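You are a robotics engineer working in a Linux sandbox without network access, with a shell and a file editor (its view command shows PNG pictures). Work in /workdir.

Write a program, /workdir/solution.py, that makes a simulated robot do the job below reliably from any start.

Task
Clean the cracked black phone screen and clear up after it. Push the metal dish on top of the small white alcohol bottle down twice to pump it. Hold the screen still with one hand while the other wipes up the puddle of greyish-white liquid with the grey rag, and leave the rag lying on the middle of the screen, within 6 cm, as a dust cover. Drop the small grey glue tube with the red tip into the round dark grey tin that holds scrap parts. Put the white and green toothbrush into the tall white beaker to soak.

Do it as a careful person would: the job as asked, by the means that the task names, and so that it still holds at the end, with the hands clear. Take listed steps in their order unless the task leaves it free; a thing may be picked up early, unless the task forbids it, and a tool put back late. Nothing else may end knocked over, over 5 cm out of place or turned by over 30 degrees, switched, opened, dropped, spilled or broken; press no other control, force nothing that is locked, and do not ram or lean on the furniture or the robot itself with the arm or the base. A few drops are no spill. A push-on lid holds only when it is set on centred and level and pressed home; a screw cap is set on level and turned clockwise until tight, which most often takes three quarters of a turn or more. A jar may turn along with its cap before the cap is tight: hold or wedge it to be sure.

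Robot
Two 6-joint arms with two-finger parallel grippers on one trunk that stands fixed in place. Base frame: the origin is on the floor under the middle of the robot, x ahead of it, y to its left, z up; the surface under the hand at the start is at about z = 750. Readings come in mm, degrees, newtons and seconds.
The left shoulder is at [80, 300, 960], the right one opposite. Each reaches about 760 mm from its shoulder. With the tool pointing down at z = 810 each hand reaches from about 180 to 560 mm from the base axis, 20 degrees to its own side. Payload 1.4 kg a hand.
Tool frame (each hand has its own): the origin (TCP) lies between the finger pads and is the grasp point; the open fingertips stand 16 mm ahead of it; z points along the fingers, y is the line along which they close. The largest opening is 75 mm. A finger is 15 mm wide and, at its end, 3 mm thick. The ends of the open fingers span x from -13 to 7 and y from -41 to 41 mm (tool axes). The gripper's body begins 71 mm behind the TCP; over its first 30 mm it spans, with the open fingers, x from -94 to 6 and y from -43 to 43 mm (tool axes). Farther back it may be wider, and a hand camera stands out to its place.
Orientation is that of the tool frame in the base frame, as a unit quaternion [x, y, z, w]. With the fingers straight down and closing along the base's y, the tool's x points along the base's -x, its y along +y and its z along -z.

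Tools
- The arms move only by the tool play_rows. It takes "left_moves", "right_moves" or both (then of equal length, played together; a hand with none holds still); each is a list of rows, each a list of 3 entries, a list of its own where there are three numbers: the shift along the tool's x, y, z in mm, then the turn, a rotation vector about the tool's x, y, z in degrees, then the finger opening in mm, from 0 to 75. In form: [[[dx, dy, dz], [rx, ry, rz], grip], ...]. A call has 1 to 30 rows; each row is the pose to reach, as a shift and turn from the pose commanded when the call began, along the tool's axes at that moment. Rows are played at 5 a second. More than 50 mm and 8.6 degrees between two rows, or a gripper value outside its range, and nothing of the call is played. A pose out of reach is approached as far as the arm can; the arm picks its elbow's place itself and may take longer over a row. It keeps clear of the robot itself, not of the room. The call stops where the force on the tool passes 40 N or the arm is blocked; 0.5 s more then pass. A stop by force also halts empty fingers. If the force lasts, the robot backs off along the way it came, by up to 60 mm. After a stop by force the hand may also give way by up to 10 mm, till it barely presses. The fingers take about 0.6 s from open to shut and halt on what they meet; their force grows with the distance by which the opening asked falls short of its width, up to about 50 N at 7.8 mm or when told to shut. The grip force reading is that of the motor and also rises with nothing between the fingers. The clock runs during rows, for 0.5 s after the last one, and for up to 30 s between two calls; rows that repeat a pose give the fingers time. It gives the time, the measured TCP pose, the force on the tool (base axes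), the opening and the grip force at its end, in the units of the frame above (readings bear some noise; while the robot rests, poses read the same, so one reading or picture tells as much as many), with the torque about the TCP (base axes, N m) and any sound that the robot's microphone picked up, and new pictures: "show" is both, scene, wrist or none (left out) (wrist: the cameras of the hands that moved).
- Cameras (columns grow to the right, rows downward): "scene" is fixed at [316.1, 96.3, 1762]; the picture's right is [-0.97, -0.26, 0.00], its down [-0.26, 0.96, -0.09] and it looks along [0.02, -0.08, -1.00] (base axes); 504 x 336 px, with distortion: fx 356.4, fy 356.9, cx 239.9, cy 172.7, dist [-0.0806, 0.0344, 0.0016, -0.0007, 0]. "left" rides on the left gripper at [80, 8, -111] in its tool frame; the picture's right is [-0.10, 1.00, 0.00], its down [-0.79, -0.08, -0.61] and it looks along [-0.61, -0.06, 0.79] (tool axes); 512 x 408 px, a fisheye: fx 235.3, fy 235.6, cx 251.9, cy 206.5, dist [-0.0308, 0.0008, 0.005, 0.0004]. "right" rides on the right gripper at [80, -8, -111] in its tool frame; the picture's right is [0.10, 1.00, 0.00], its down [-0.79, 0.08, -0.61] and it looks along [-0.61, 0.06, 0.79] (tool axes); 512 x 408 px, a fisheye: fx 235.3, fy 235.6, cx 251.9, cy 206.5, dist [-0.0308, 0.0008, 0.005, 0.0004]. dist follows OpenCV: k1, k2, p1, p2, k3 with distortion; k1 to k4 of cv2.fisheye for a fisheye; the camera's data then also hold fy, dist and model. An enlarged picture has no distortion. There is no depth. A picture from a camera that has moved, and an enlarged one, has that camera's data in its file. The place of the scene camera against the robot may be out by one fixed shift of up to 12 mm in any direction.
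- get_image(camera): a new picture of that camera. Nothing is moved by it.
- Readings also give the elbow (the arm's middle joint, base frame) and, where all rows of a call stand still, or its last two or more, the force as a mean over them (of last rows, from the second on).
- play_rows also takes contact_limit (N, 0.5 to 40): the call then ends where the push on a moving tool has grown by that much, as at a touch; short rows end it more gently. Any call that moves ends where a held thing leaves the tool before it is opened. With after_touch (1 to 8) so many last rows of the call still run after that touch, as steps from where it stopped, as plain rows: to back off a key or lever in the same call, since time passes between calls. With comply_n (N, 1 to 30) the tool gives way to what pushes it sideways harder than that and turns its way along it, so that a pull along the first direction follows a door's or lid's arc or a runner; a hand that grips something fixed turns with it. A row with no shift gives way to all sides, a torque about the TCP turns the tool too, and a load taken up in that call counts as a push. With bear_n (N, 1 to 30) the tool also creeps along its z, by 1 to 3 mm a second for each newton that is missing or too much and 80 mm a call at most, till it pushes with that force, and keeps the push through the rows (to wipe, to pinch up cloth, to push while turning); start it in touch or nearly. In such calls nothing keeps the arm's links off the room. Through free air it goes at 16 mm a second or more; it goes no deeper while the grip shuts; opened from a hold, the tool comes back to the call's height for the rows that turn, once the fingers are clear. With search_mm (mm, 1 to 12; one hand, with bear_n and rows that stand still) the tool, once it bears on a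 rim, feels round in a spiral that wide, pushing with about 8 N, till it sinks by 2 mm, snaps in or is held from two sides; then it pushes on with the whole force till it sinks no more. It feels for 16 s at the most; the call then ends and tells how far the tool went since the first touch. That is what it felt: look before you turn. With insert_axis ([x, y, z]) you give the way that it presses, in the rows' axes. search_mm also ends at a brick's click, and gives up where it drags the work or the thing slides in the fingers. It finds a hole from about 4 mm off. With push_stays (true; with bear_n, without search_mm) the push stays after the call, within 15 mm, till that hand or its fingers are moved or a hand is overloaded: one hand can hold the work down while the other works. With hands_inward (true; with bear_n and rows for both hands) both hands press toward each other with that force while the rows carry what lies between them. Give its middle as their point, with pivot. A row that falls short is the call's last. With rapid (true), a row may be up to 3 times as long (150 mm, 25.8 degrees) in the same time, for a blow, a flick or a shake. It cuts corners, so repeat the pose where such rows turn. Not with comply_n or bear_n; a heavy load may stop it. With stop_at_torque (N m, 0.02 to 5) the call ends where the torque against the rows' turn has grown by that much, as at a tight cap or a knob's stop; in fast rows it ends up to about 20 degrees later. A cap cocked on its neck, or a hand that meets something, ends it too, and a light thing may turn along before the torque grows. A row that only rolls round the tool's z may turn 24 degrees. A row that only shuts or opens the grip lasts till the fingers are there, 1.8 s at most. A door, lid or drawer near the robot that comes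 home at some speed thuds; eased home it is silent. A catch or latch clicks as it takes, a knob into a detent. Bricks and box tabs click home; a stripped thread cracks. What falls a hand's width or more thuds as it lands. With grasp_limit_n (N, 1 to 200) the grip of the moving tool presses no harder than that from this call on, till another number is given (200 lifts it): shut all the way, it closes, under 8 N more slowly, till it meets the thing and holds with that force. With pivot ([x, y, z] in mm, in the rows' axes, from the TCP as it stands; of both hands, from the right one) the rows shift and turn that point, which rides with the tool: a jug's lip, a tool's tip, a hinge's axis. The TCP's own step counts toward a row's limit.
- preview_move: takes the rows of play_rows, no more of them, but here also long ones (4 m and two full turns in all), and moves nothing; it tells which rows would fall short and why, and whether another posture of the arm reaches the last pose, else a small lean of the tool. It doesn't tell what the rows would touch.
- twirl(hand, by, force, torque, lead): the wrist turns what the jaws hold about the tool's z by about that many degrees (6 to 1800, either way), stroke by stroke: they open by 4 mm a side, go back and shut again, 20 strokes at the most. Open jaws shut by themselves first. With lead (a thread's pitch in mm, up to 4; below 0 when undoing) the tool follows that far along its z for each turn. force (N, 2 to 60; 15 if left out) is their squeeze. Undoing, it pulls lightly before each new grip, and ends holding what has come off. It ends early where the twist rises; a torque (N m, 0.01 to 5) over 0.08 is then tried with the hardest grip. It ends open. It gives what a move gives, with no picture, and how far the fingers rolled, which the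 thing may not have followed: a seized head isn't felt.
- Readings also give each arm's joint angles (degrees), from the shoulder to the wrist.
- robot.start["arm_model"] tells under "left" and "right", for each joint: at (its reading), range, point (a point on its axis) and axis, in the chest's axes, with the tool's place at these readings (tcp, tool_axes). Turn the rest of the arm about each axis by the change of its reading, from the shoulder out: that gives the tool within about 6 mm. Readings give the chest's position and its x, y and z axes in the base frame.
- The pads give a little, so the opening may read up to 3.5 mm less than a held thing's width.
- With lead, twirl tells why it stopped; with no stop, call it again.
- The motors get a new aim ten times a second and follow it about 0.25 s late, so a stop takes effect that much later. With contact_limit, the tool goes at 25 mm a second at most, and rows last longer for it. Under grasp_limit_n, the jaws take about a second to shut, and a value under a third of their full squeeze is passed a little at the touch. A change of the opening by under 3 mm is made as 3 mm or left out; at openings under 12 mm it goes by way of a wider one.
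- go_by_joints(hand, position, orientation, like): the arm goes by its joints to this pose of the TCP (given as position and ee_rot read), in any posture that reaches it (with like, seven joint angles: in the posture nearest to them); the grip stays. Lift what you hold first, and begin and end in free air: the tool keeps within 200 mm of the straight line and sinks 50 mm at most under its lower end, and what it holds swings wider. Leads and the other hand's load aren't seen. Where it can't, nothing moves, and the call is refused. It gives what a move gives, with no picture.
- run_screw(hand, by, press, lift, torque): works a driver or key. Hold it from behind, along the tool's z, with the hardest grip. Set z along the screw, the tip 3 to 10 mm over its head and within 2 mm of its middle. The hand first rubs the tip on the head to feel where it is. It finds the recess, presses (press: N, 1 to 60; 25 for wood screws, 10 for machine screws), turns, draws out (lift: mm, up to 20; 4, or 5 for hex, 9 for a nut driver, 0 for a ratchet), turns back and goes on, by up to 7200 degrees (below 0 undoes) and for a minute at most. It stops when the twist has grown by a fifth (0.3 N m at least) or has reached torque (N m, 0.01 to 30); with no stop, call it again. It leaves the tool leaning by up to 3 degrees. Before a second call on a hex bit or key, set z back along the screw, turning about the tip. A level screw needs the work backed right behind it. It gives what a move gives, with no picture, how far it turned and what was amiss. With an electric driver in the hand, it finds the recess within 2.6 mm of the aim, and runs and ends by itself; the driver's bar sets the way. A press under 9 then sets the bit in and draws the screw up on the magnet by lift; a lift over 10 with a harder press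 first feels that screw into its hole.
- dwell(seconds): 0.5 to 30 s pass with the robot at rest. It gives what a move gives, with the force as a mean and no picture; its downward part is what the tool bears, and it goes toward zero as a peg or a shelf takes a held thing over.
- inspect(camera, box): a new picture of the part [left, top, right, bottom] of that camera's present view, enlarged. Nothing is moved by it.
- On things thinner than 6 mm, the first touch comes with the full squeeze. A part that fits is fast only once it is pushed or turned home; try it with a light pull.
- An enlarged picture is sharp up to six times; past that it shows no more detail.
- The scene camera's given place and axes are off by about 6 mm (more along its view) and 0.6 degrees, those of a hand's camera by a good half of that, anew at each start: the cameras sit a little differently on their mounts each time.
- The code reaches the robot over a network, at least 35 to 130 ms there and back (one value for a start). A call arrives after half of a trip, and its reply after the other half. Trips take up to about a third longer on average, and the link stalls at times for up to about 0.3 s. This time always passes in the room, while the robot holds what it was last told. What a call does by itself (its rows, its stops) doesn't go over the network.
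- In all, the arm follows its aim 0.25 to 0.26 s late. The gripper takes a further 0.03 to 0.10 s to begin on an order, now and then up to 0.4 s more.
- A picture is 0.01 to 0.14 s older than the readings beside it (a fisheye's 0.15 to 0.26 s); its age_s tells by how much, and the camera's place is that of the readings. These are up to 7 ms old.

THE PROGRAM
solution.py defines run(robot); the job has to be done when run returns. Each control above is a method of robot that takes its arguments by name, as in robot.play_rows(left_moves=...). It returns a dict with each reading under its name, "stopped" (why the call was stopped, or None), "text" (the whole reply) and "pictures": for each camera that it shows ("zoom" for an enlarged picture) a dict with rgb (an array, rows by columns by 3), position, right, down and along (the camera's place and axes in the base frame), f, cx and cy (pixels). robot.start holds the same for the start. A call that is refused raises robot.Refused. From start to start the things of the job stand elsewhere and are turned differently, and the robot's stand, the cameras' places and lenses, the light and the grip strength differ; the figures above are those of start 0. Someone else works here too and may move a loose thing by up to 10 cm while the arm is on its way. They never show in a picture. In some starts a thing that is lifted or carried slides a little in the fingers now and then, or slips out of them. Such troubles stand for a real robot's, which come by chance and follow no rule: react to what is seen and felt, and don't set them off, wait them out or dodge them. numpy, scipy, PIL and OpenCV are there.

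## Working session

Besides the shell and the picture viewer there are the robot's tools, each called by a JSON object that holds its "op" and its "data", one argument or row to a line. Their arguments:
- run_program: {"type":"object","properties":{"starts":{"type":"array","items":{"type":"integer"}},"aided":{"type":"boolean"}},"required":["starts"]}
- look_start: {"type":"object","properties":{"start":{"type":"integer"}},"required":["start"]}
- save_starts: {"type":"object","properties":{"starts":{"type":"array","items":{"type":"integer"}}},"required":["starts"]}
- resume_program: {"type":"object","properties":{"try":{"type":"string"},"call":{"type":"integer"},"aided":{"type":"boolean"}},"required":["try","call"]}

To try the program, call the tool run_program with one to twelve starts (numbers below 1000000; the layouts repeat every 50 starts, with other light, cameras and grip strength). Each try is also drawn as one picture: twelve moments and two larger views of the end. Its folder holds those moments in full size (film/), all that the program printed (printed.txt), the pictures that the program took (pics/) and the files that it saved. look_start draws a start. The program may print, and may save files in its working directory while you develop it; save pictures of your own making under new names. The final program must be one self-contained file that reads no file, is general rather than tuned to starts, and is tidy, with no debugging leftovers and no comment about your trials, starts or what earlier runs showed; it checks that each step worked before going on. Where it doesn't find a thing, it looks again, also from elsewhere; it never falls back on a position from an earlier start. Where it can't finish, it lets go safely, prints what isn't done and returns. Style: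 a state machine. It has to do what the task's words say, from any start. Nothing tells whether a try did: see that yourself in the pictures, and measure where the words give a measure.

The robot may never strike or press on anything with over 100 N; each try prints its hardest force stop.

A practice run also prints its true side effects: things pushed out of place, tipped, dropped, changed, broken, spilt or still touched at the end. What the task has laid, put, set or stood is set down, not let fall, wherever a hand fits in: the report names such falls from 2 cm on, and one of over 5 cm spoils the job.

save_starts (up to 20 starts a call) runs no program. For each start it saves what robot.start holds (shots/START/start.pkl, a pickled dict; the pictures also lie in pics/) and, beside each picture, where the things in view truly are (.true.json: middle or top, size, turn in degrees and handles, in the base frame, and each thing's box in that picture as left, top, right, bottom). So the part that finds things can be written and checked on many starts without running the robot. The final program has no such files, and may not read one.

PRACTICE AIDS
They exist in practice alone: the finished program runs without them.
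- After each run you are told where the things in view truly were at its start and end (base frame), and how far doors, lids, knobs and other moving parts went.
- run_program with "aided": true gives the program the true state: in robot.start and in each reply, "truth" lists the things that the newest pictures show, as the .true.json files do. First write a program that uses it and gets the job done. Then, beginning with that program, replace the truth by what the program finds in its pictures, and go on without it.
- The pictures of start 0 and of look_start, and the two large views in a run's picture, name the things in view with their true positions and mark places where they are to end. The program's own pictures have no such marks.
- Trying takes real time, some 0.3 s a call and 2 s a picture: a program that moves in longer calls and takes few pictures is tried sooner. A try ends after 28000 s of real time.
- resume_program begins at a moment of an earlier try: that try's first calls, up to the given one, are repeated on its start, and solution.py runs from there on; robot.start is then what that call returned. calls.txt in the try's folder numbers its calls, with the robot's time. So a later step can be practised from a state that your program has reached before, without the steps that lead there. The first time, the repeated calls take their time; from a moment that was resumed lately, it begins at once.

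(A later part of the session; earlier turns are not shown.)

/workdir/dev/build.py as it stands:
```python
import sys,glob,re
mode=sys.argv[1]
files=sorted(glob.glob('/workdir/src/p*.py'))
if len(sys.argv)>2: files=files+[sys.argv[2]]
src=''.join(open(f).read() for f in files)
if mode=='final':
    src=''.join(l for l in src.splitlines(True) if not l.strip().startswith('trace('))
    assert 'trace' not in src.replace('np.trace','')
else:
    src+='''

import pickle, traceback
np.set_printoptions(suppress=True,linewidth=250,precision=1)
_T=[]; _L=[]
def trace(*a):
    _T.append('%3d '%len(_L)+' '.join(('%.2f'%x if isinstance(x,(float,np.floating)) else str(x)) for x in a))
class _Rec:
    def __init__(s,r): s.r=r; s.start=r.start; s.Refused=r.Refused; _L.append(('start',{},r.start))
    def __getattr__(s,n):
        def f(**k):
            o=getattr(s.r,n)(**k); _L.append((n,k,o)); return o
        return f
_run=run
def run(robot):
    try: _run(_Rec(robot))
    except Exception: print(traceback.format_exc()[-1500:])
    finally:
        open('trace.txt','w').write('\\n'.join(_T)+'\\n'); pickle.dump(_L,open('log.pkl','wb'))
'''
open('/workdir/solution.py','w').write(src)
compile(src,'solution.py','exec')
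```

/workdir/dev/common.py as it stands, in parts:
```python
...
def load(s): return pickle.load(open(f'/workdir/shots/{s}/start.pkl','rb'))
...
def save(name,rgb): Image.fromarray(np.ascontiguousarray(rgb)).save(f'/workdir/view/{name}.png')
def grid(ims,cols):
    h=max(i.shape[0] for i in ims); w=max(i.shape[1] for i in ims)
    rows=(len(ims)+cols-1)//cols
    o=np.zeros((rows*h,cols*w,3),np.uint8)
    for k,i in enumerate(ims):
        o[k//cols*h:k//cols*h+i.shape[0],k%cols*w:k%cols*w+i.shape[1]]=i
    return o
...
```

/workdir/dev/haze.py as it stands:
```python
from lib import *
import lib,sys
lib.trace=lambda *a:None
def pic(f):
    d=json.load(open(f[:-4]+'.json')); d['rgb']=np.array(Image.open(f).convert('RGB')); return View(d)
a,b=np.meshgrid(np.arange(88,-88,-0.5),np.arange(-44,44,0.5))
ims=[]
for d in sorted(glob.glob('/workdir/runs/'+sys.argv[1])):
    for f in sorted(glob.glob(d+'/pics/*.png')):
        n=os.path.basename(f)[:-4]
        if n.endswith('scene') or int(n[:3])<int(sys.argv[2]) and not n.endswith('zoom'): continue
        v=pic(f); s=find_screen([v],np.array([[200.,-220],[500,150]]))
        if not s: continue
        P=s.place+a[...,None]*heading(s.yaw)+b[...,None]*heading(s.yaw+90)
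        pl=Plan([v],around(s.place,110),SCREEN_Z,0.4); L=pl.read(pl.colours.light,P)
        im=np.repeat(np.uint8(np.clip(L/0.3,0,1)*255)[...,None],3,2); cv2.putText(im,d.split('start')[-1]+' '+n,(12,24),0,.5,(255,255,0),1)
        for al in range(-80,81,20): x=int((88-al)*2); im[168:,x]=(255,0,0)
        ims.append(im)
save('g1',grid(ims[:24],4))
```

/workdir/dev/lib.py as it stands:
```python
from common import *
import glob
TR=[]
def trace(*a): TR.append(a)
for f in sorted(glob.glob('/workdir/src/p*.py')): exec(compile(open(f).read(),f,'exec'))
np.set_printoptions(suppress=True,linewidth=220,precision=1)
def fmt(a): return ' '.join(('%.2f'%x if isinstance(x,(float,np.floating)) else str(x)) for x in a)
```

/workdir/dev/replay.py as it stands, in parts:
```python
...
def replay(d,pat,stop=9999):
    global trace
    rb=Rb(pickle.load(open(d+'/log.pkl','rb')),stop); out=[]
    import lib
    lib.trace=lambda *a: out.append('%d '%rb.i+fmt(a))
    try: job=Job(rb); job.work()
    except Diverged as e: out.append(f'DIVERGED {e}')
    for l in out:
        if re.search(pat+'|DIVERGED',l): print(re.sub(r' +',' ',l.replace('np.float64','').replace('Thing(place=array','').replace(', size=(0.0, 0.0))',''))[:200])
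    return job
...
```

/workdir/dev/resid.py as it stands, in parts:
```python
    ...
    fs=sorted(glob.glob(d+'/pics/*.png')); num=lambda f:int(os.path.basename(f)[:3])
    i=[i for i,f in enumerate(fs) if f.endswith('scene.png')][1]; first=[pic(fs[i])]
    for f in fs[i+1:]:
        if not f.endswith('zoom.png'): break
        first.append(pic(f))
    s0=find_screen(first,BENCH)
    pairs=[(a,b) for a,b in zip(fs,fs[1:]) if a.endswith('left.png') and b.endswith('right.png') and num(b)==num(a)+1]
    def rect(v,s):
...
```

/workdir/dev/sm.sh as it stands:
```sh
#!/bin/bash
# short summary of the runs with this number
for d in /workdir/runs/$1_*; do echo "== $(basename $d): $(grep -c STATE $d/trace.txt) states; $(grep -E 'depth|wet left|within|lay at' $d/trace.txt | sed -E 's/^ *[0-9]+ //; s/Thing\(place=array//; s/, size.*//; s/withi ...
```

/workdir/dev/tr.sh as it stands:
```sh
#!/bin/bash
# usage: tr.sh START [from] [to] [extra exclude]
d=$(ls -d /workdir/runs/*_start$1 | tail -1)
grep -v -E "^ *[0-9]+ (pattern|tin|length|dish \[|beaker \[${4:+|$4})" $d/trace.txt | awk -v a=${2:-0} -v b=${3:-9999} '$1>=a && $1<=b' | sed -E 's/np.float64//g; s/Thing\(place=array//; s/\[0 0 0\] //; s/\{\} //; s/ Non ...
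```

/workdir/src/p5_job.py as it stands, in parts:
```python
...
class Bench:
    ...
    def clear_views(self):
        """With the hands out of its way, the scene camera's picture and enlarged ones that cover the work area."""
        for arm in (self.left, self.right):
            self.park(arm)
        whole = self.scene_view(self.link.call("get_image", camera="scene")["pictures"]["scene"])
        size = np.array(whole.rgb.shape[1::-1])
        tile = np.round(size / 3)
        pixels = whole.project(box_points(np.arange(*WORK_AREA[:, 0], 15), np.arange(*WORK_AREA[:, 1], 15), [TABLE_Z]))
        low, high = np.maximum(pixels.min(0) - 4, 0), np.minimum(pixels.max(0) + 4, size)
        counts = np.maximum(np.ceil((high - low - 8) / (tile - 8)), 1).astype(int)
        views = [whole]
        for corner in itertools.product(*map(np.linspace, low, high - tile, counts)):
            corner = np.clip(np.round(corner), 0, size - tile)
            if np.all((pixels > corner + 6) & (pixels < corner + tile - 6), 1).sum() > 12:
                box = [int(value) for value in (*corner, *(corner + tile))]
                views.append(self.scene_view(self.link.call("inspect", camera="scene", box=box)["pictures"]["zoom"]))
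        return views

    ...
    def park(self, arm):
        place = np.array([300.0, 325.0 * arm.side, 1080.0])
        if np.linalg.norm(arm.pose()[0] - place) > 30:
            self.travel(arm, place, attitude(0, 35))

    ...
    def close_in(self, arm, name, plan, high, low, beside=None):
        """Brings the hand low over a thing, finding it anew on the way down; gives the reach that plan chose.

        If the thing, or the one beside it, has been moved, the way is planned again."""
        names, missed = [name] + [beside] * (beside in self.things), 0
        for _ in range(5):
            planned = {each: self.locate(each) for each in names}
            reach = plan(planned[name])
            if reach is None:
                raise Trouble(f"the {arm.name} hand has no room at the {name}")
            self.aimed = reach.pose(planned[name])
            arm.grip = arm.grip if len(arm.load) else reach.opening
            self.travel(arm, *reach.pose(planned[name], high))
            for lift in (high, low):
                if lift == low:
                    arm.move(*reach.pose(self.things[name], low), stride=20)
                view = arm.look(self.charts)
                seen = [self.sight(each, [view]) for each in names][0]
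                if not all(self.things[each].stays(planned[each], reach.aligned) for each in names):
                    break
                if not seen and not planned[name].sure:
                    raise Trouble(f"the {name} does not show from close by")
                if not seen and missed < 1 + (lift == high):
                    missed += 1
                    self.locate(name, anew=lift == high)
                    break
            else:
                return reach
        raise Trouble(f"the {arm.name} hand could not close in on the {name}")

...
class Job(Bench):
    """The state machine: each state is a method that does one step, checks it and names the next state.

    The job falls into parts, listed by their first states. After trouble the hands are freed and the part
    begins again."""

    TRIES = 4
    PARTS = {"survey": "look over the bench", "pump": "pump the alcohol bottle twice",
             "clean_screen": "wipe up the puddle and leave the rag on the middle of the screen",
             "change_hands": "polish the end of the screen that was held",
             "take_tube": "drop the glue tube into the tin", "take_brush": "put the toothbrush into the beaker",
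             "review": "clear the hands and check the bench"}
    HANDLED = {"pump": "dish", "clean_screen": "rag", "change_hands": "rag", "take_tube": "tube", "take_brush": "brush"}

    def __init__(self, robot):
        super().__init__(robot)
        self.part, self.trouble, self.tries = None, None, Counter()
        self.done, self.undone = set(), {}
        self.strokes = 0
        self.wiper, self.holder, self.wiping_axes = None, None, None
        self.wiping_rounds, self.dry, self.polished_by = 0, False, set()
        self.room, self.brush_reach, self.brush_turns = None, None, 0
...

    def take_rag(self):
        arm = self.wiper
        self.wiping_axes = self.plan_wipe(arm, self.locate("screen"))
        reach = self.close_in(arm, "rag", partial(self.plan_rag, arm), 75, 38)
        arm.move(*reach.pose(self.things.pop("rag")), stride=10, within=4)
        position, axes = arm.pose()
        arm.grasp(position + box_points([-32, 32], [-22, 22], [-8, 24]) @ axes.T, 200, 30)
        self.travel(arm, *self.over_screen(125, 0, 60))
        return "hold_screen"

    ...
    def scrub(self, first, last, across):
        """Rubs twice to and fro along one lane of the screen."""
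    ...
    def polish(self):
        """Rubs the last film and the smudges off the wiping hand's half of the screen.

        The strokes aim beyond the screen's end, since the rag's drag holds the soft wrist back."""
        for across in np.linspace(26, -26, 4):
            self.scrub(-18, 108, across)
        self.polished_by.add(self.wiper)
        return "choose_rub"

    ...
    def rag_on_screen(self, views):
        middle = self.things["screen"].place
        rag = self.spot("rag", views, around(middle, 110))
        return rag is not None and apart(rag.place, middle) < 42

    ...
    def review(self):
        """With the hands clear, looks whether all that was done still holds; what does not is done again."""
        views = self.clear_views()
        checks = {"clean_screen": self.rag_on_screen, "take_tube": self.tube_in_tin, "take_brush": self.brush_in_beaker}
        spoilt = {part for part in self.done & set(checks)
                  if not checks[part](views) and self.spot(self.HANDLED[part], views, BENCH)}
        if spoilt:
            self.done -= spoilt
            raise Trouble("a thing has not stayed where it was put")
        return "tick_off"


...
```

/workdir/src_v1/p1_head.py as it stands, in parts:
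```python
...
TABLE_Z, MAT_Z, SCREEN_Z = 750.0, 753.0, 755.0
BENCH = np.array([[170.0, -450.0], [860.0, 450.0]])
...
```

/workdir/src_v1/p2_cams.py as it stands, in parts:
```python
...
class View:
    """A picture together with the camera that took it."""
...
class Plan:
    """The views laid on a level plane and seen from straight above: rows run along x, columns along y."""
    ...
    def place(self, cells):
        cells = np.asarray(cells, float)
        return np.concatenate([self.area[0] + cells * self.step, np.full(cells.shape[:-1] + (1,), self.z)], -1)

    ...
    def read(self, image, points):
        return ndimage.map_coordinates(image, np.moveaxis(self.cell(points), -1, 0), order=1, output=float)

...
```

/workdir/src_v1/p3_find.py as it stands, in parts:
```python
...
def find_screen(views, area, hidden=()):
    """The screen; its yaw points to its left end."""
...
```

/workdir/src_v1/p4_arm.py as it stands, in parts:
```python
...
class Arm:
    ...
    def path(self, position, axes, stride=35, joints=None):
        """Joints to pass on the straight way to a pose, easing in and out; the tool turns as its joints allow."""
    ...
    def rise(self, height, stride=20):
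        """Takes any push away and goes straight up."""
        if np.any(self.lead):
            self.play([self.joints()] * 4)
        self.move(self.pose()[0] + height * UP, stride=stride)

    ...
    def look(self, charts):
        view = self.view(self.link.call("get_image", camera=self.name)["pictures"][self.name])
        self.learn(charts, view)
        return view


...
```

```bash
cd /workdir/dev; ./sm.sh 030; python3 haze.py '030_start*' 50; ./tr.sh 12 48 125 | grep "play.* 28 " | cut -c1-140;  ./tr.sh 6 28 125 | grep "play.* 28 " | cut -c1-140
```

```text
== 030_start12: 29 states; wet left 0;
== 030_start6: 29 states; wet left 0;
 48 play right 28 {'bear_n': 2} tips [373.4 -56.9 757.1] miss [6.1 20.2 -3.3] F [2.6 5.2 6.4] w 8.40 t92.60
 53 play right 28 {'bear_n': 2} tips [369.6 -5.4 758.6] miss [3.5 -1. -1.7] F [-5.7 -7.2 7.] w 8.40 t105.50
 58 play right 28 {'bear_n': 2} tips [388.8 -6. 758.9] miss [5.4 -0.8 -1.9] F [-2.6 -5. 5.6] w 8.40 t117.70
 63 play right 28 {'bear_n': 2} tips [406.7 -9.4 759.3] miss [5.8 -3.2 -1.4] F [-4.5 -5.3 6.9] w 8.40 t129.80
 68 play right 28 {'bear_n': 2} tips [424.3 -9.5 759.2] miss [6.1 -2.4 -1.8] F [-4. -4.9 5.9] w 8.40 t141.90
104 play left 28 {'bear_n': 2} tips [377.9 -52.7 757.4] miss [9.7 -7.7 -2.2] F [-2.7 5.6 6.5] w 6.90 t223.00
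109 play left 28 {'bear_n': 2} tips [389.7 -42.4 757.3] miss [4.4 2.8 -2.] F [-4. 6.6 6.2] w 6.90 t235.30
114 play left 28 {'bear_n': 2} tips [408.6 -42.9 757.3] miss [6. 2.9 -2.] F [-0.5 4.5 5.5] w 6.90 t247.60
119 play left 28 {'bear_n': 2} tips [426.3 -41.9 757.] miss [6.4 4.6 -1.7] F [-5.8 8.5 6.9] w 6.90 t259.90
 30 play right 28 {'bear_n': 2} tips [317.5 -117.3 759.] miss [8.6 24.9 -1.1] F [3.9 4.6 6.5] w 8.40 t56.40
 35 play right 28 {'bear_n': 2} tips [299.7 -127.5 759.1] miss [5.4 14.6 -0.7] F [0.4 3. 6.9] w 8.10 t68.20
 40 play right 28 {'bear_n': 2} tips [288.5 -122.8 759.3] miss [8.6 18.2 -0.7] F [2.2 4.4 6.] w 8.10 t80.00
 45 play right 28 {'bear_n': 2} tips [273. -125.9 759.8] miss [7.7 14.4 -0.5] F [1.7 2.7 4.6] w 8.10 t91.90
 50 play right 28 {'bear_n': 2} tips [259.8 -80.2 760.1] miss [-3.8 -12.3 -1.5] F [-3. -4.9 5.5] w 8.10 t104.90
 55 play right 28 {'bear_n': 2} tips [284. -67.1 759.9] miss [2.8 0.7 -1.9] F [-2.6 -3.9 5.2] w 8.10 t117.10
 60 play right 28 {'bear_n': 2} tips [296.8 -76.6 759.6] miss [-1.6 -7.1 -1.3] F [-2.2 -3.6 4.8] w 8.10 t129.00
 65 play right 28 {'bear_n': 2} tips [319. -66.4 758.8] miss [3.1 3.2 -1.6] F [-3.1 -2.8 6.5] w 8.10 t141.00
 98 play left 28 {'bear_n': 2} tips [264.4 -108. 757.2] miss [2.6 -1.2 -0.7] F [-2.4 4.3 4.8] w 8.40 t221.00
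103 play left 28 {'bear_n': 2} tips [282.2 -106. 756.9] miss [3. 1.2 -1.] F [-2.6 6. 5.1] w 8.10 t233.20
108 play left 28 {'bear_n': 2} tips [302.1 -105.5 756.6] miss [5.7 2.3 -0.9] F [-3.2 5.7 5.4] w 8.10 t245.50
113 play left 28 {'bear_n': 2} tips [317.3 -71.3 755.3] miss [3.8 34.8 -4.6] F [-4.3 11.1 5.6] w 8.40 t257.70
```

View /workdir/view/g1.png

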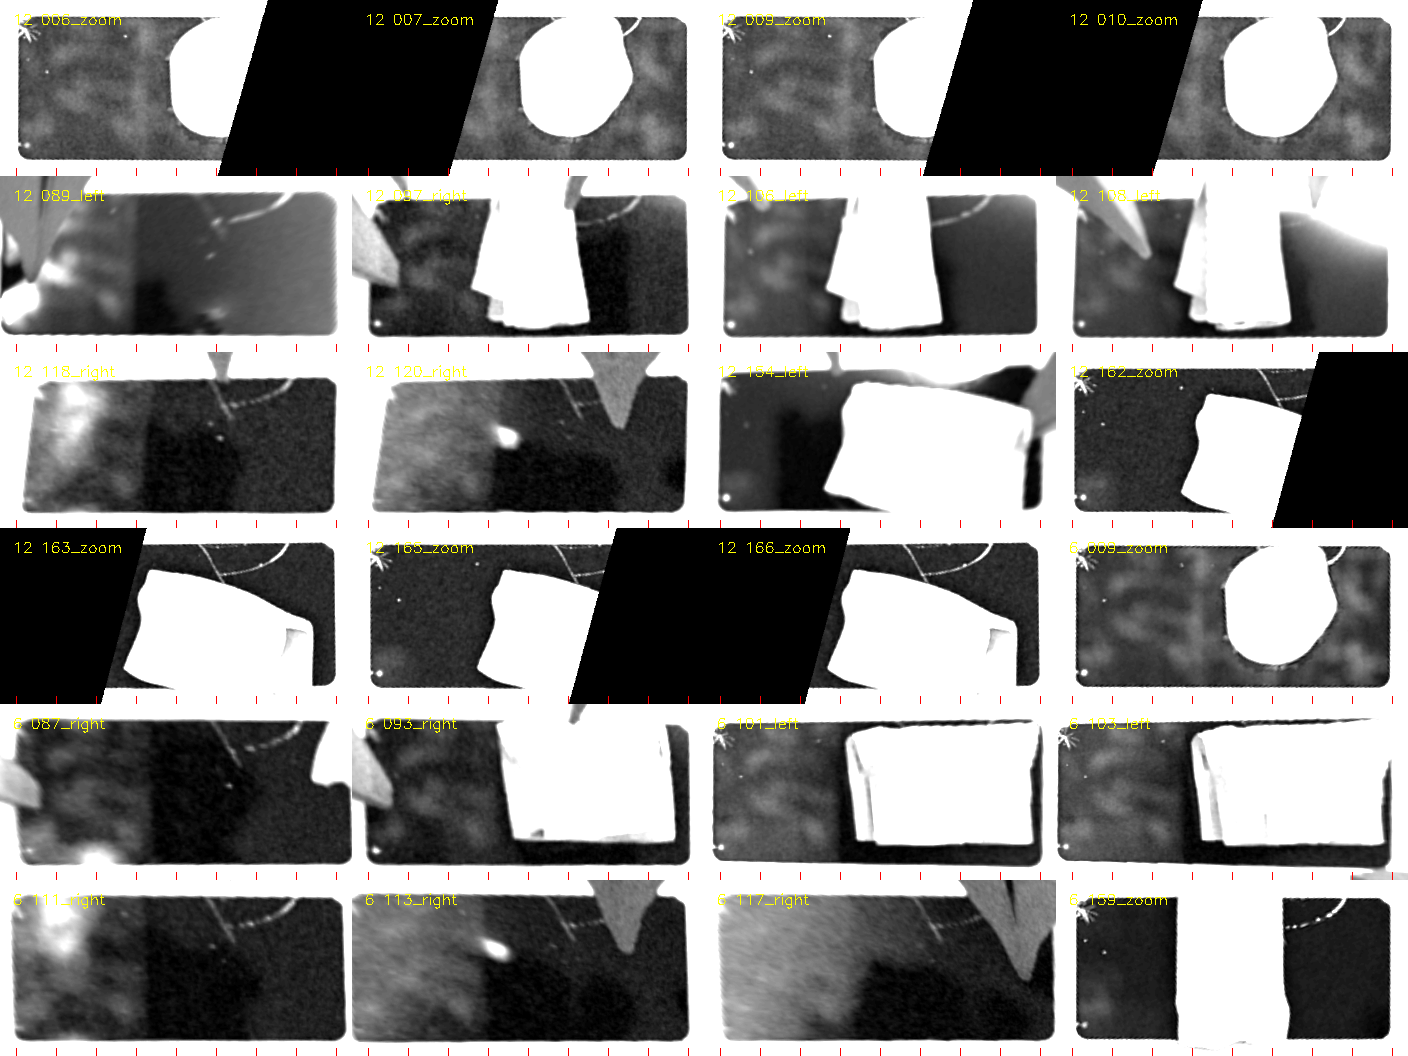

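```bash
cd /workdir/dev; for f in ../runs/*/trace.txt; do awk '/STATE review/{r=1} r&&/spot rag/{print ($4=="None"?"None":"ok"); exit}' $f; done | sort | uniq -c; for f in ../runs/030*/trace.txt; do grep "spot rag" $f | sed -E 's/Thing\(place=array//; s/np.float64//' | cut -c1-90; done; grep -h "^.*fell short\|fall short" -r ../runs/030*/printed.txt | head; python3 - <<'E'
import pickle
L=pickle.load(open('/workdir/runs/030_start6/log.pkl','rb'))
print(L[50][2]['text'][:900])
E
```

```text
     40 ok
 13 spot rag ([ 375.6, -136.9,  768. ]), yaw=(-170.3687407436444), sure=True)
 15 spot rag ([ 379.4, -136.7,  768. ]), yaw=(-172.64374174083184), sure=True)
 17 spot rag ([ 380.1, -136.6,  768. ]), yaw=(-173.63470232389963), sure=True)
 81 spot rag ([391.8, -30.9, 768. ]), yaw=(-168.48612042511843), sure=True)
 84 spot rag ([392.5, -33.2, 768. ]), yaw=(-175.84596234684204), sure=True)
 86 spot rag ([393.3, -33.6, 768. ]), yaw=(-179.9154601832505), sure=True)
129 spot rag ([383.1, -48.7, 768. ]), yaw=(76.79877782762868), sure=True)
139 spot rag ([380.4, -48.6, 768. ]), yaw=(70.59586814677824), sure=True)
 10 spot rag ([ 273.3, -199.9,  768. ]), yaw=(-176.129880126304), sure=True)
 12 spot rag ([ 277.3, -199.1,  768. ]), yaw=(-174.74291881535262), sure=True)
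 14 spot rag ([ 277.6, -199.8,  768. ]), yaw=(-172.8162733659471), sure=True)
 78 spot rag ([ 288.8, -117.6,  768. ]), yaw=(84.4619729333619), sure=True)
 80 spot rag ([ 291.1, -114.6,  768. ]), yaw=(87.83894441473961), sure=True)
 82 spot rag ([ 291.8, -114.7,  768. ]), yaw=(90.00877559433579), sure=True)
124 spot rag ([284.4, -85.7, 768. ]), yaw=(167.33366506084585), sure=True)
131 spot rag ([289.4, -83.5, 768. ]), yaw=(176.11984999125752), sure=True)
time_s: 106.5
left_position: [289.2, -26.0, 778.5]
left_ee_rot: [0.038, 0.959, -0.282, 0.001]
left_wrist_force: [0.3, 1.0, 10.6]
left_torque: [0.07, -0.02, -0.02]
left_gripper_width: 0.0
left_gripper_force: 36.9
left_joint angles: [40.9, 34.7, 0.0, 117.5, 5.8, 65.1, 41.3]
left_elbow: [188.9, 188.0, 1177.0]
right_position: [266.7, -70.9, 809.0]
right_ee_rot: [0.04, 0.994, 0.104, 0.008]
right_wrist_force: [-1.2, -3.1, -1.6]
right_torque: [-0.16, -0.07, 0.06]
right_gripper_width: 8.1
right_gripper_force: 56.3
right_joint angles: [37.8, 19.7, 0.0, 124.4, 27.5, 81.5, 43.2]
right_elbow: [145.8, -233.0, 1207.9]
right joints allow a turn about the tool's z of: [70.0, -170.0]
chest position: [-0.2, -0.1, 959.9]
chest axes: [[1.0, 0.0, 0.0001], [0.0, 1.0, 0.0], [-0.0001, 0.0, 1.0]]
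```

```bash
cd /workdir; python3 - <<'E'
p='src/p5_job.py'; s=open(p).read()
def rep(a,b,n=1):
    global s
    assert s.count(a)==n,(a,s.count(a))
    s=s.replace(a,b)
rep('''             "clean_screen": "wipe up the puddle and leave the rag on the middle of the screen",
             "change_hands": "polish the end of the screen that was held",
''','''             "clean_screen": "wipe up the puddle", "change_hands": "polish the end of the screen that was held",
             "cover_screen": "leave the rag on the middle of the screen",
''')
rep('''    HANDLED = {"pump": "dish", "clean_screen": "rag", "change_hands": "rag", "take_tube": "tube", "take_brush": "brush"}
''','''    HANDLED = {"pump": "dish", "clean_screen": "rag", "change_hands": "rag", "cover_screen": "rag",
               "take_tube": "tube", "take_brush": "brush"}
''')
rep('''    def take_rag(self):
''','''    def cover_screen(self):
        """The rag is taken up once more only if the wiping has not left it in its place."""
        return "tick_off" if self.rag_on_screen(self.clear_views()) else "clean_screen"

    def take_rag(self):
''')
rep('''        view = arm.look(self.charts)
        self.park(arm)
        self.holder.rise(55)
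        self.park(self.holder)
        if not self.rag_on_screen([view]) and not self.rag_on_screen(self.clear_views()):
''','''        self.park(arm)
        self.holder.rise(55)
        if not self.rag_on_screen(self.clear_views()):
''')
rep('checks = {"clean_screen": self.rag_on_screen','checks = {"cover_screen": self.rag_on_screen')
rep('''        The strokes aim beyond the screen's end, since the rag's drag holds the soft wrist back."""
        for across in np.linspace(26, -26, 4):
            self.scrub(-18, 108, across)''','''        The strokes aim beyond the screen's end and a little nearer, since the soft wrist gives way in them."""
        for across in np.linspace(31, -21, 4):
            self.scrub(-18, 106, across)''')
open(p,'w').write(s)
E
cd dev; python3 build.py dev; awk 'length>120' ../src/p5_job.py | grep -v trace
```

```text
(no output)
```

{"op": "run_program", "data": {
  "starts": [67,59,77,62,73,51]
}}

```text
start 67: the program ran to its end; ended at 435 s after 233 calls; force stops 0; side effects: none; picture: runs/031_start67/film.png
truly, at the start (base frame, mm): alcohol dish middle [625.0, 25.0, 843.0], slid to -0.0 (shut 0.0, open 7.0); grey cleaning rag middle [283.0, -199.0, 767.0], its own corners [[252.0, -185.0, 762.0], [267.0, -173.0, 756.0], [258.0, -184.0, 756.0], [260.0, -199.0, 755.0]], 30% lying open; cracked phone screen middle [297.0, -87.0, 754.0], turned -93.0 degrees; small glue tube middle [309.0, 103.0, 754.0], turned 124.0 degrees; scrap tin middle [350.0, 185.0, 768.0], turned -90.0 degrees; cleaning brush middle [408.0, -224.0, 761.0], turned 45.0 degrees; waste water beaker middle [515.0, 20.0, 811.0], turned -90.0 degrees; flux syringe middle [380.0, -317.0, 759.0], turned 26.0 degrees; flux brush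 middle [402.0, -294.0, 756.0], turned 26.0 degrees; cross precision screwdriver middle [387.0, -290.0, 759.0], turned 26.0 degrees; steel probe middle [398.0, -274.0, 755.0], turned 18.0 degrees; nylon pry stick middle [402.0, -260.0, 754.0], turned 26.0 degrees; tweezer leaf middle [339.0, -279.0, 757.0], turned to -0.0 degrees (shut 0.0, open 3.0); black tweezers middle [337.0, -282.0, 754.0], turned -132.0 degrees; dead camera module middle [350.0, 202.0, 757.0], turned -90.0 degrees; phone circuit board middle [475.0, -224.0, 754.0], turned -92.0 degrees
truly, at the end (base frame, mm): alcohol dish middle [636.0, 18.0, 843.0], slid to -0.0 (shut 0.0, open 7.0); grey cleaning rag middle [289.0, -88.0, 764.0], its own corners [[326.0, -121.0, 763.0], [322.0, -112.0, 769.0], [247.0, -106.0, 762.0], [251.0, -106.0, 755.0]], 50% lying open; cracked phone screen middle [298.0, -85.0, 754.0], turned -94.0 degrees; small glue tube middle [349.0, 182.0, 761.0], turned 152.0 degrees; scrap tin middle [350.0, 185.0, 768.0], turned -90.0 degrees; cleaning brush middle [518.0, 24.0, 819.0], turned -146.0 degrees; waste water beaker middle [515.0, 20.0, 811.0], turned -90.0 degrees; microscope head middle [417.0, 470.0, 961.0], slid to 30.0 (shut 0.0, open 30.0); focus knob middle [472.0, 438.0, 962.0], turned to 269.8 degrees (shut 0.0, open 270.0); heat switch middle [300.0, -475.0, 811.0], turned to -9.0 degrees (shut -9.0, open 9.0); vacuum switch middle [300.0, -505.0, 811.0], turned to -9.0 degrees (shut -9.0, open 9.0); tweezer leaf middle [338.0, -278.0, 757.0], turned to -0.0 degrees (shut 0.0, open 3.0); cross precision screwdriver middle [387.0, -290.0, 759.0], turned 26.0 degrees; flux syringe middle [380.0, -317.0, 759.0], turned 26.0 degrees; black tweezers middle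 [335.0, -281.0, 754.0], turned -130.0 degrees; flux brush middle [402.0, -294.0, 756.0], turned 26.0 degrees
truly, parts that move: alcohol dish slides from 0 (shut) to 7 (open) mm: -0 at the start, -0 to 7 on the way, -0 at the end; tweezer leaf turns from 0 (shut) to 3 (open) degrees: -0 at the start, -0 to -0 on the way, -0 at the end; microscope head slides from 0 (shut) to 30 (open) mm: 30 at the start, 30 to 30 on the way, 30 at the end; focus knob turns from 0 (shut) to 270 (open) degrees: 269.8 at the start, 269.8 to 269.8 on the way, 269.8 at the end; heat switch turns from -9 (shut) to 9 (open) degrees: -9 at the start, -9 to -9 on the way, -9 at the end; vacuum switch turns from -9 (shut) to 9 (open) degrees: -9 at the start, -9 to -9 on the way, -9 at the end; flip phone lid turns from 0 (shut) to 160 (open) degrees: -0 at the start, -0 to -0 on the way, -0 at the end
The job is done.

start 59: the program ran to its end; ended at 463 s after 253 calls; force stops 0; side effects: none; picture: runs/031_start59/film.png
truly, at the start (base frame, mm): alcohol dish middle [725.0, 25.0, 843.0], slid to -0.0 (shut 0.0, open 7.0); grey cleaning rag middle [383.0, -199.0, 767.0], its own corners [[352.0, -185.0, 762.0], [367.0, -173.0, 756.0], [358.0, -184.0, 756.0], [360.0, -199.0, 755.0]], 30% lying open; cracked phone screen middle [397.0, -87.0, 754.0], turned -93.0 degrees; small glue tube middle [404.0, 112.0, 754.0], turned -3.0 degrees; scrap tin middle [450.0, 185.0, 768.0], turned -90.0 degrees; cleaning brush middle [508.0, -224.0, 761.0], turned 45.0 degrees; waste water beaker middle [615.0, 20.0, 811.0], turned -90.0 degrees; tweezer leaf middle [439.0, -279.0, 757.0], turned to -0.0 degrees (shut 0.0, open 3.0); black tweezers middle [437.0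, -282.0, 754.0], turned -132.0 degrees; cross precision screwdriver middle [487.0, -290.0, 759.0], turned 26.0 degrees; flux syringe middle [480.0, -317.0, 759.0], turned 26.0 degrees; flux brush middle [502.0, -294.0, 756.0], turned 26.0 degrees; steel probe middle [498.0, -274.0, 755.0], turned 18.0 degrees; dead camera module middle [450.0, 202.0, 757.0], turned -90.0 degrees; nylon pry stick middle [502.0, -260.0, 754.0], turned 26.0 degrees; dead camera module middle [458.0, 185.0, 757.0], turned -70.0 degrees
truly, at the end (base frame, mm): alcohol dish middle [725.0, 25.0, 843.0], slid to -0.0 (shut 0.0, open 7.0); grey cleaning rag middle [373.0, -93.0, 774.0], its own corners [[343.0, -105.0, 780.0], [352.0, -72.0, 764.0], [342.0, -97.0, 755.0], [357.0, -111.0, 761.0]], 29% lying open; cracked phone screen middle [400.0, -89.0, 754.0], turned -94.0 degrees; small glue tube middle [445.0, 181.0, 761.0], turned -21.0 degrees; scrap tin middle [450.0, 185.0, 768.0], turned -90.0 degrees; cleaning brush middle [619.0, 23.0, 819.0], turned -141.0 degrees; waste water beaker middle [615.0, 20.0, 811.0], turned -90.0 degrees; microscope head middle [517.0, 470.0, 961.0], slid to 30.0 (shut 0.0, open 30.0); focus knob middle [572.0, 438.0, 962.0], turned to 269.8 degrees (shut 0.0, open 270.0); heat switch middle [400.0, -475.0, 811.0], turned to -9.0 degrees (shut -9.0, open 9.0); vacuum switch middle [400.0, -505.0, 811.0], turned to -9.0 degrees (shut -9.0, open 9.0); tweezer leaf middle [439.0, -279.0, 757.0], turned to -0.0 degrees (shut 0.0, open 3.0); black tweezers middle [436.0, -282.0, 754.0], turned -131.0 degrees; cross precision screwdriver middle [487.0, -290.0, 759.0], turned 26.0 degrees; flux syringe middle [480.0, -317.0, 759.0], turned 26.0 degrees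; dead camera module middle [450.0, 202.0, 757.0], turned -90.0 degrees
truly, parts that move: alcohol dish slides from 0 (shut) to 7 (open) mm: -0 at the start, -0 to 7 on the way, -0 at the end; tweezer leaf turns from 0 (shut) to 3 (open) degrees: -0 at the start, -0 to -0 on the way, -0 at the end; heat switch turns from -9 (shut) to 9 (open) degrees: -9 at the start, -9 to -9 on the way, -9 at the end; vacuum switch turns from -9 (shut) to 9 (open) degrees: -9 at the start, -9 to -9 on the way, -9 at the end; microscope head slides from 0 (shut) to 30 (open) mm: 30 at the start, 30 to 30 on the way, 30 at the end; focus knob turns from 0 (shut) to 270 (open) degrees: 269.8 at the start, 269.8 to 269.8 on the way, 269.8 at the end; flip phone lid turns from 0 (shut) to 160 (open) degrees: -0 at the start, -0 to -0 on the way, -0 at the end
The job is done.

start 77: the program ran to its end; ended at 446 s after 236 calls; force stops 0; side effects: none; picture: runs/031_start77/film.png
truly, at the start (base frame, mm): alcohol dish middle [625.0, 125.0, 843.0], slid to -0.0 (shut 0.0, open 7.0); grey cleaning rag middle [283.0, -99.0, 767.0], its own corners [[252.0, -85.0, 762.0], [267.0, -73.0, 756.0], [258.0, -84.0, 756.0], [260.0, -99.0, 755.0]], 30% lying open; cracked phone screen middle [297.0, 13.0, 754.0], turned -93.0 degrees; small glue tube middle [280.0, 249.0, 754.0], turned -90.0 degrees; scrap tin middle [350.0, 285.0, 768.0], turned -90.0 degrees; cleaning brush middle [408.0, -124.0, 761.0], turned 45.0 degrees; waste water beaker middle [515.0, 120.0, 811.0], turned -90.0 degrees; dead camera module middle [358.0, 285.0, 757.0], turned -70.0 degrees; dead camera module middle [350.0, 302.0, 757.0], turned -90.0 degrees; heat switch middle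 [300.0, -375.0, 811.0], turned to -9.0 degrees (shut -9.0, open 9.0); dead camera module middle [350.0, 268.0, 757.0], turned -50.0 degrees; flux syringe middle [380.0, -217.0, 759.0], turned 26.0 degrees; star precision screwdriver middle [500.0, -295.0, 755.0], turned -6.0 degrees; flip phone lid middle [496.0, 282.0, 764.0], turned to -0.0 degrees (shut 0.0, open 160.0); flat precision screwdriver middle [505.0, -322.0, 755.0], turned 3.0 degrees; vacuum switch middle [300.0, -405.0, 811.0], turned to -9.0 degrees (shut -9.0, open 9.0)
truly, at the end (base frame, mm): alcohol dish middle [626.0, 124.0, 843.0], slid to -0.0 (shut 0.0, open 7.0); grey cleaning rag middle [290.0, -8.0, 763.0], its own corners [[257.0, -45.0, 759.0], [260.0, -36.0, 763.0], [274.0, 34.0, 768.0], [275.0, 27.0, 764.0]], 51% lying open; cracked phone screen middle [298.0, 15.0, 754.0], turned -93.0 degrees; small glue tube middle [346.0, 294.0, 761.0], turned -2.0 degrees; scrap tin middle [350.0, 288.0, 768.0], turned -88.0 degrees; cleaning brush middle [519.0, 123.0, 819.0], turned -141.0 degrees; waste water beaker middle [515.0, 120.0, 811.0], turned -90.0 degrees; heat switch middle [300.0, -375.0, 811.0], turned to -9.0 degrees (shut -9.0, open 9.0); vacuum switch middle [300.0, -405.0, 811.0], turned to -9.0 degrees (shut -9.0, open 9.0); microscope head middle [417.0, 570.0, 961.0], slid to 30.0 (shut 0.0, open 30.0); focus knob middle [472.0, 538.0, 962.0], turned to 269.8 degrees (shut 0.0, open 270.0); dead camera module middle [349.0, 305.0, 757.0], turned -87.0 degrees; heated screen separator middle [362.0, -455.0, 790.0], turned -90.0 degrees; temperature dial middle [299.0, -525.0, 818.0], turned to -0.0 degrees (shut 0.0, open 270.0); dead camera module middle [358.0, 286.0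, 757.0], turned -68.0 degrees; dead camera module middle [351.0, 271.0, 757.0], turned -48.0 degrees
truly, parts that move: alcohol dish slides from 0 (shut) to 7 (open) mm: -0 at the start, -0 to 7 on the way, -0 at the end; heat switch turns from -9 (shut) to 9 (open) degrees: -9 at the start, -9 to -9 on the way, -9 at the end; flip phone lid turns from 0 (shut) to 160 (open) degrees: -0 at the start, -0 to -0 on the way, -0 at the end; vacuum switch turns from -9 (shut) to 9 (open) degrees: -9 at the start, -9 to -9 on the way, -9 at the end; microscope head slides from 0 (shut) to 30 (open) mm: 30 at the start, 30 to 30 on the way, 30 at the end; focus knob turns from 0 (shut) to 270 (open) degrees: 269.8 at the start, 269.8 to 269.8 on the way, 269.8 at the end; temperature dial turns from 0 (shut) to 270 (open) degrees: -0 at the start, -0 to -0 on the way, -0 at the end; tweezer leaf turns from 0 (shut) to 3 (open) degrees: -0 at the start, -0 to -0 on the way, -0 at the end
The job is done.

start 62: the program ran to its end; ended at 470 s after 247 calls; force stops 0; side effects: none; picture: runs/031_start62/film.png
truly, at the start (base frame, mm): alcohol dish middle [725.0, 75.0, 843.0], slid to -0.0 (shut 0.0, open 7.0); grey cleaning rag middle [383.0, -149.0, 767.0], its own corners [[352.0, -135.0, 762.0], [367.0, -123.0, 756.0], [358.0, -134.0, 756.0], [360.0, -149.0, 755.0]], 30% lying open; cracked phone screen middle [397.0, -37.0, 754.0], turned -93.0 degrees; small glue tube middle [370.0, 247.0, 754.0], turned -152.0 degrees; scrap tin middle [450.0, 235.0, 768.0], turned -90.0 degrees; cleaning brush middle [508.0, -174.0, 761.0], turned 45.0 degrees; waste water beaker middle [615.0, 70.0, 811.0], turned -90.0 degrees; dead camera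 module middle [450.0, 252.0, 757.0], turned -90.0 degrees; heat switch middle [400.0, -425.0, 811.0], turned to -9.0 degrees (shut -9.0, open 9.0); tweezer leaf middle [439.0, -229.0, 757.0], turned to -0.0 degrees (shut 0.0, open 3.0); cross precision screwdriver middle [487.0, -240.0, 759.0], turned 26.0 degrees; flux syringe middle [480.0, -267.0, 759.0], turned 26.0 degrees; dead camera module middle [458.0, 235.0, 757.0], turned -70.0 degrees; black tweezers middle [437.0, -232.0, 754.0], turned -132.0 degrees; dead camera module middle [450.0, 218.0, 757.0], turned -50.0 degrees; flux brush middle [502.0, -244.0, 756.0], turned 26.0 degrees
truly, at the end (base frame, mm): alcohol dish middle [726.0, 75.0, 843.0], slid to -0.0 (shut 0.0, open 7.0); grey cleaning rag middle [389.0, -60.0, 763.0], its own corners [[355.0, -96.0, 759.0], [358.0, -87.0, 763.0], [375.0, -17.0, 770.0], [374.0, -27.0, 766.0]], 52% lying open; cracked phone screen middle [398.0, -39.0, 754.0], turned -92.0 degrees; small glue tube middle [449.0, 234.0, 762.0], turned -172.0 degrees; scrap tin middle [450.0, 235.0, 768.0], turned -90.0 degrees; cleaning brush middle [619.0, 73.0, 819.0], turned -140.0 degrees; waste water beaker middle [615.0, 70.0, 811.0], turned -90.0 degrees; heat switch middle [400.0, -425.0, 811.0], turned to -9.0 degrees (shut -9.0, open 9.0); vacuum switch middle [400.0, -455.0, 811.0], turned to -9.0 degrees (shut -9.0, open 9.0); microscope head middle [517.0, 520.0, 961.0], slid to 30.0 (shut 0.0, open 30.0); focus knob middle [572.0, 488.0, 962.0], turned to 269.8 degrees (shut 0.0, open 270.0); dead camera module middle [450.0, 252.0, 757.0], turned -90.0 degrees; temperature dial middle [399.0, -575.0, 818.0], turned to -0.0 degrees (shut 0.0, open 270.0);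 dead camera module middle [458.0, 235.0, 757.0], turned -70.0 degrees; tweezer leaf middle [437.0, -228.0, 757.0], turned to -0.0 degrees (shut 0.0, open 3.0); dead camera module middle [450.0, 218.0, 757.0], turned -50.0 degrees
truly, parts that move: alcohol dish slides from 0 (shut) to 7 (open) mm: -0 at the start, -0 to 7 on the way, -0 at the end; heat switch turns from -9 (shut) to 9 (open) degrees: -9 at the start, -9 to -9 on the way, -9 at the end; tweezer leaf turns from 0 (shut) to 3 (open) degrees: -0 at the start, -0 to -0 on the way, -0 at the end; vacuum switch turns from -9 (shut) to 9 (open) degrees: -9 at the start, -9 to -9 on the way, -9 at the end; microscope head slides from 0 (shut) to 30 (open) mm: 30 at the start, 30 to 30 on the way, 30 at the end; focus knob turns from 0 (shut) to 270 (open) degrees: 269.8 at the start, 269.8 to 269.8 on the way, 269.8 at the end; temperature dial turns from 0 (shut) to 270 (open) degrees: -0 at the start, -0 to -0 on the way, -0 at the end; flip phone lid turns from 0 (shut) to 160 (open) degrees: -0 at the start, -0 to -0 on the way, -0 at the end
The job is done.

start 73: the program ran to its end; ended at 469 s after 285 calls; force stops 0; side effects: none; picture: runs/031_start73/film.png
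truly, at the start (base frame, mm): alcohol dish middle [675.0, 25.0, 843.0], slid to -0.0 (shut 0.0, open 7.0); grey cleaning rag middle [333.0, -199.0, 767.0], its own corners [[302.0, -185.0, 762.0], [317.0, -173.0, 756.0], [308.0, -184.0, 756.0], [310.0, -199.0, 755.0]], 30% lying open; cracked phone screen middle [347.0, -87.0, 754.0], turned -93.0 degrees; small glue tube middle [342.0, 101.0, 754.0], turned 17.0 degrees; scrap tin middle [400.0, 185.0, 768.0], turned -90.0 degrees; cleaning brush middle [458.0, -224.0, 761.0], turned 45.0 degrees; waste water beaker middle [565.0, 20.0, 811.0], turned -90.0 degrees; cross precision screwdriver middle [437.0, -290.0, 759.0], turned 26.0 degrees; tweezer leaf middle [389.0, -279.0, 757.0], turned to -0.0 degrees (shut 0.0, open 3.0); flux syringe middle [430.0, -317.0, 759.0], turned 26.0 degrees; black tweezers middle [387.0, -282.0, 754.0], turned -132.0 degrees; flux brush middle [452.0, -294.0, 756.0], turned 26.0 degrees; steel probe middle [448.0, -274.0, 755.0], turned 18.0 degrees; nylon pry stick middle [452.0, -260.0, 754.0], turned 26.0 degrees; dead camera module middle [400.0, 202.0, 757.0], turned -90.0 degrees; dead camera module middle [408.0, 185.0, 757.0], turned -70.0 degrees
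truly, at the end (base frame, mm): alcohol dish middle [676.0, 24.0, 843.0], slid to -0.0 (shut 0.0, open 7.0); grey cleaning rag middle [360.0, -90.0, 774.0], its own corners [[325.0, -58.0, 773.0], [332.0, -68.0, 787.0], [367.0, -70.0, 757.0], [366.0, -78.0, 757.0]], 31% lying open; cracked phone screen middle [351.0, -89.0, 754.0], turned -95.0 degrees; small glue tube middle [395.0, 183.0, 758.0], turned -43.0 degrees; scrap tin middle [400.0, 185.0, 768.0], turned -90.0 degrees; cleaning brush middle [569.0, 24.0, 819.0], turned -143.0 degrees; waste water beaker middle [565.0, 20.0, 811.0], turned -90.0 degrees; microscope head middle [467.0, 470.0, 961.0], slid to 30.0 (shut 0.0, open 30.0); focus knob middle [522.0, 438.0, 962.0], turned to 269.8 degrees (shut 0.0, open 270.0); heat switch middle [350.0, -475.0, 811.0], turned to -9.0 degrees (shut -9.0, open 9.0); vacuum switch middle [350.0, -505.0, 811.0], turned to -9.0 degrees (shut -9.0, open 9.0); tweezer leaf middle [389.0, -279.0, 757.0], turned to -0.0 degrees (shut 0.0, open 3.0); cross precision screwdriver middle [437.0, -290.0, 759.0], turned 26.0 degrees; black tweezers middle [386.0, -282.0, 754.0], turned -131.0 degrees; flux syringe middle [430.0, -317.0, 759.0], turned 26.0 degrees; flux brush middle [453.0, -294.0, 756.0], turned 26.0 degrees
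truly, parts that move: alcohol dish slides from 0 (shut) to 7 (open) mm: -0 at the start, -0 to 7 on the way, -0 at the end; tweezer leaf turns from 0 (shut) to 3 (open) degrees: -0 at the start, -0 to -0 on the way, -0 at the end; heat switch turns from -9 (shut) to 9 (open) degrees: -9 at the start, -9 to -9 on the way, -9 at the end; microscope head slides from 0 (shut) to 30 (open) mm: 30 at the start, 30 to 30 on the way, 30 at the end; focus knob turns from 0 (shut) to 270 (open) degrees: 269.8 at the start, 269.8 to 269.8 on the way, 269.8 at the end; vacuum switch turns from -9 (shut) to 9 (open) degrees: -9 at the start, -9 to -9 on the way, -9 at the end; flip phone lid turns from 0 (shut) to 160 (open) degrees: -0 at the start, -0 to -0 on the way, -0 at the end
The job is done.

start 51: the program ran to its end; ended at 445 s after 237 calls; force stops 0; side effects: none; picture: runs/031_start51/film.png
truly, at the start (base frame, mm): alcohol dish middle [675.0, 125.0, 843.0], slid to -0.0 (shut 0.0, open 7.0); grey cleaning rag middle [333.0, -99.0, 767.0], its own corners [[302.0, -85.0, 762.0], [317.0, -73.0, 756.0], [308.0, -84.0, 756.0], [310.0, -99.0, 755.0]], 30% lying open; cracked phone screen middle [347.0, 13.0, 754.0], turned -93.0 degrees; small glue tube middle [413.0, 218.0, 754.0], turned -18.0 degrees; scrap tin middle [400.0, 285.0, 768.0], turned -90.0 degrees; cleaning brush middle [458.0, -124.0, 761.0], turned 45.0 degrees; waste water beaker middle [565.0, 120.0, 811.0], turned -90.0 degrees; heat switch middle [350.0, -375.0, 811.0], turned to -9.0 degrees (shut -9.0, open 9.0); dead camera module middle [400.0, 302.0, 757.0], turned -90.0 degrees; dead camera module middle [408.0, 285.0, 757.0], turned -70.0 degrees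; dead camera module middle [400.0, 268.0, 757.0], turned -50.0 degrees; vacuum switch middle [350.0, -405.0, 811.0], turned to -9.0 degrees (shut -9.0, open 9.0); flux syringe middle [430.0, -217.0, 759.0], turned 26.0 degrees; cross precision screwdriver middle [437.0, -190.0, 759.0], turned 26.0 degrees; flux brush middle [452.0, -194.0, 756.0], turned 26.0 degrees; tweezer leaf middle [389.0, -179.0, 757.0], turned to -0.0 degrees (shut 0.0, open 3.0)
truly, at the end (base frame, mm): alcohol dish middle [675.0, 125.0, 843.0], slid to -0.0 (shut 0.0, open 7.0); grey cleaning rag middle [352.0, 2.0, 764.0], its own corners [[316.0, -34.0, 760.0], [343.0, -1.0, 790.0], [345.0, 39.0, 764.0], [333.0, 37.0, 759.0]], 50% lying open; cracked phone screen middle [348.0, 12.0, 754.0], turned -93.0 degrees; small glue tube middle [395.0, 279.0, 761.0], turned -3.0 degrees; scrap tin middle [400.0, 284.0, 768.0], turned -91.0 degrees; cleaning brush middle [569.0, 123.0, 819.0], turned -140.0 degrees; waste water beaker middle [565.0, 120.0, 811.0], turned -90.0 degrees; heat switch middle [350.0, -375.0, 811.0], turned to -9.0 degrees (shut -9.0, open 9.0); vacuum switch middle [350.0, -405.0, 811.0], turned to -9.0 degrees (shut -9.0, open 9.0); microscope head middle [467.0, 570.0, 961.0], slid to 30.0 (shut 0.0, open 30.0); temperature dial middle [349.0, -525.0, 818.0], turned to -0.0 degrees (shut 0.0, open 270.0); focus knob middle [522.0, 538.0, 962.0], turned to 269.8 degrees (shut 0.0, open 270.0); heated screen separator middle [412.0, -455.0, 790.0], turned -90.0 degrees; dead camera module middle [400.0, 301.0, 757.0], turned -91.0 degrees; dead camera module middle [400.0, 267.0, 757.0], turned -51.0 degrees; dead camera module middle [408.0, 285.0, 757.0], turned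 -70.0 degrees
truly, parts that move: alcohol dish slides from 0 (shut) to 7 (open) mm: -0 at the start, -0 to 7 on the way, -0 at the end; heat switch turns from -9 (shut) to 9 (open) degrees: -9 at the start, -9 to -9 on the way, -9 at the end; vacuum switch turns from -9 (shut) to 9 (open) degrees: -9 at the start, -9 to -9 on the way, -9 at the end; tweezer leaf turns from 0 (shut) to 3 (open) degrees: -0 at the start, -0 to -0 on the way, -0 at the end; microscope head slides from 0 (shut) to 30 (open) mm: 30 at the start, 30 to 30 on the way, 30 at the end; focus knob turns from 0 (shut) to 270 (open) degrees: 269.8 at the start, 269.8 to 269.8 on the way, 269.8 at the end; temperature dial turns from 0 (shut) to 270 (open) degrees: -0 at the start, -0 to -0 on the way, -0 at the end; flip phone lid turns from 0 (shut) to 160 (open) degrees: -0 at the start, -0 to -0 on the way, -0 at the end
The job is done.
```

```bash
cd /workdir/dev; ./sm.sh 031; cat > endview.py <<'E'
from lib import *
import lib,sys
lib.trace=lambda *a:None
def pic(f):
    d=json.load(open(f[:-4]+'.json')); d['rgb']=np.array(Image.open(f).convert('RGB')); return View(d)
ims=[]
for d in sorted(glob.glob('/workdir/runs/'+sys.argv[1])):
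    fs=sorted(glob.glob(d+'/pics/*.png')); num=lambda f:int(os.path.basename(f)[:3])
    sc=[i for i,f in enumerate(fs) if f.endswith('scene.png')]
    def batch(i):
        v=[pic(fs[i])]
        for f in fs[i+1:]:
            if not f.endswith('zoom.png'): break
            v.append(pic(f))
        return v
    first,last=batch(sc[1]),batch(sc[-1]); s=find_screen(first,BENCH)
    pairs=[(a,b) for a,b in zip(fs,fs[1:]) if a.endswith('left.png') and b.endswith('right.png') and num(b)==num(a)+1]
    row=[Plan(v,np.array([s.place[:2]-[58,105],s.place[:2]+[58,105]]),SCREEN_Z,0.8).rgb for v in (first,[pic(pairs[-1][1])],last)]
    row=[np.uint8(255*(np.ascontiguousarray(i[:144,:262][:,::-1][::-1])/255.)**0.5) for i in row]
    cv2.putText(row[0],d.split('start')[-1],(2,14),0,.5,(255,255,0),1); ims+=row
save('g1',grid(ims,6))
E
python3 endview.py '031_*'
```

```text
== 031_start51: 46 states; depth 11 2;depth 11 3;wet left 0;red 28;green 0;lay at ([ 327.4, -182.9, 762. ]), yaw=270, sure=True) 1760;green 400;green 398;red 35;
== 031_start59: 46 states; depth 8 6;depth 8 7;wet left 0;red 4;red 53;green 0;lay at ([ 462.9, -116.1, 762. ]), yaw=276, sure=True) 1209;green 385;green 384;red 53;
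== 031_start62: 46 states; depth 10 6;depth 9 7;wet left 0;red 67;green 0;lay at ([453.5, -81.9, 762. ]), yaw=96, sure=True) 1840;green 355;red 85;green 352;
== 031_start67: 46 states; depth 9 2;depth 8 3;wet left 0;red 56;green 0;lay at ([ 284.6, -298.2, 762. ]), yaw=270, sure=True) 1943;green 340;red 49;green 339;
== 031_start73: 46 states; depth 11 2;depth 11 3;wet left 0;red 27;green 0;lay at ([409.6, -70.1, 762. ]), yaw=108, sure=True) 1617;green 347;green 344;red 51;
== 031_start77: 46 states; depth 11 8;depth 11 7;wet left 0;red 23;green 0;lay at ([ 279.6, -194. , 762. ]), yaw=270, sure=True) 1887;green 319;green 318;red 49;
```

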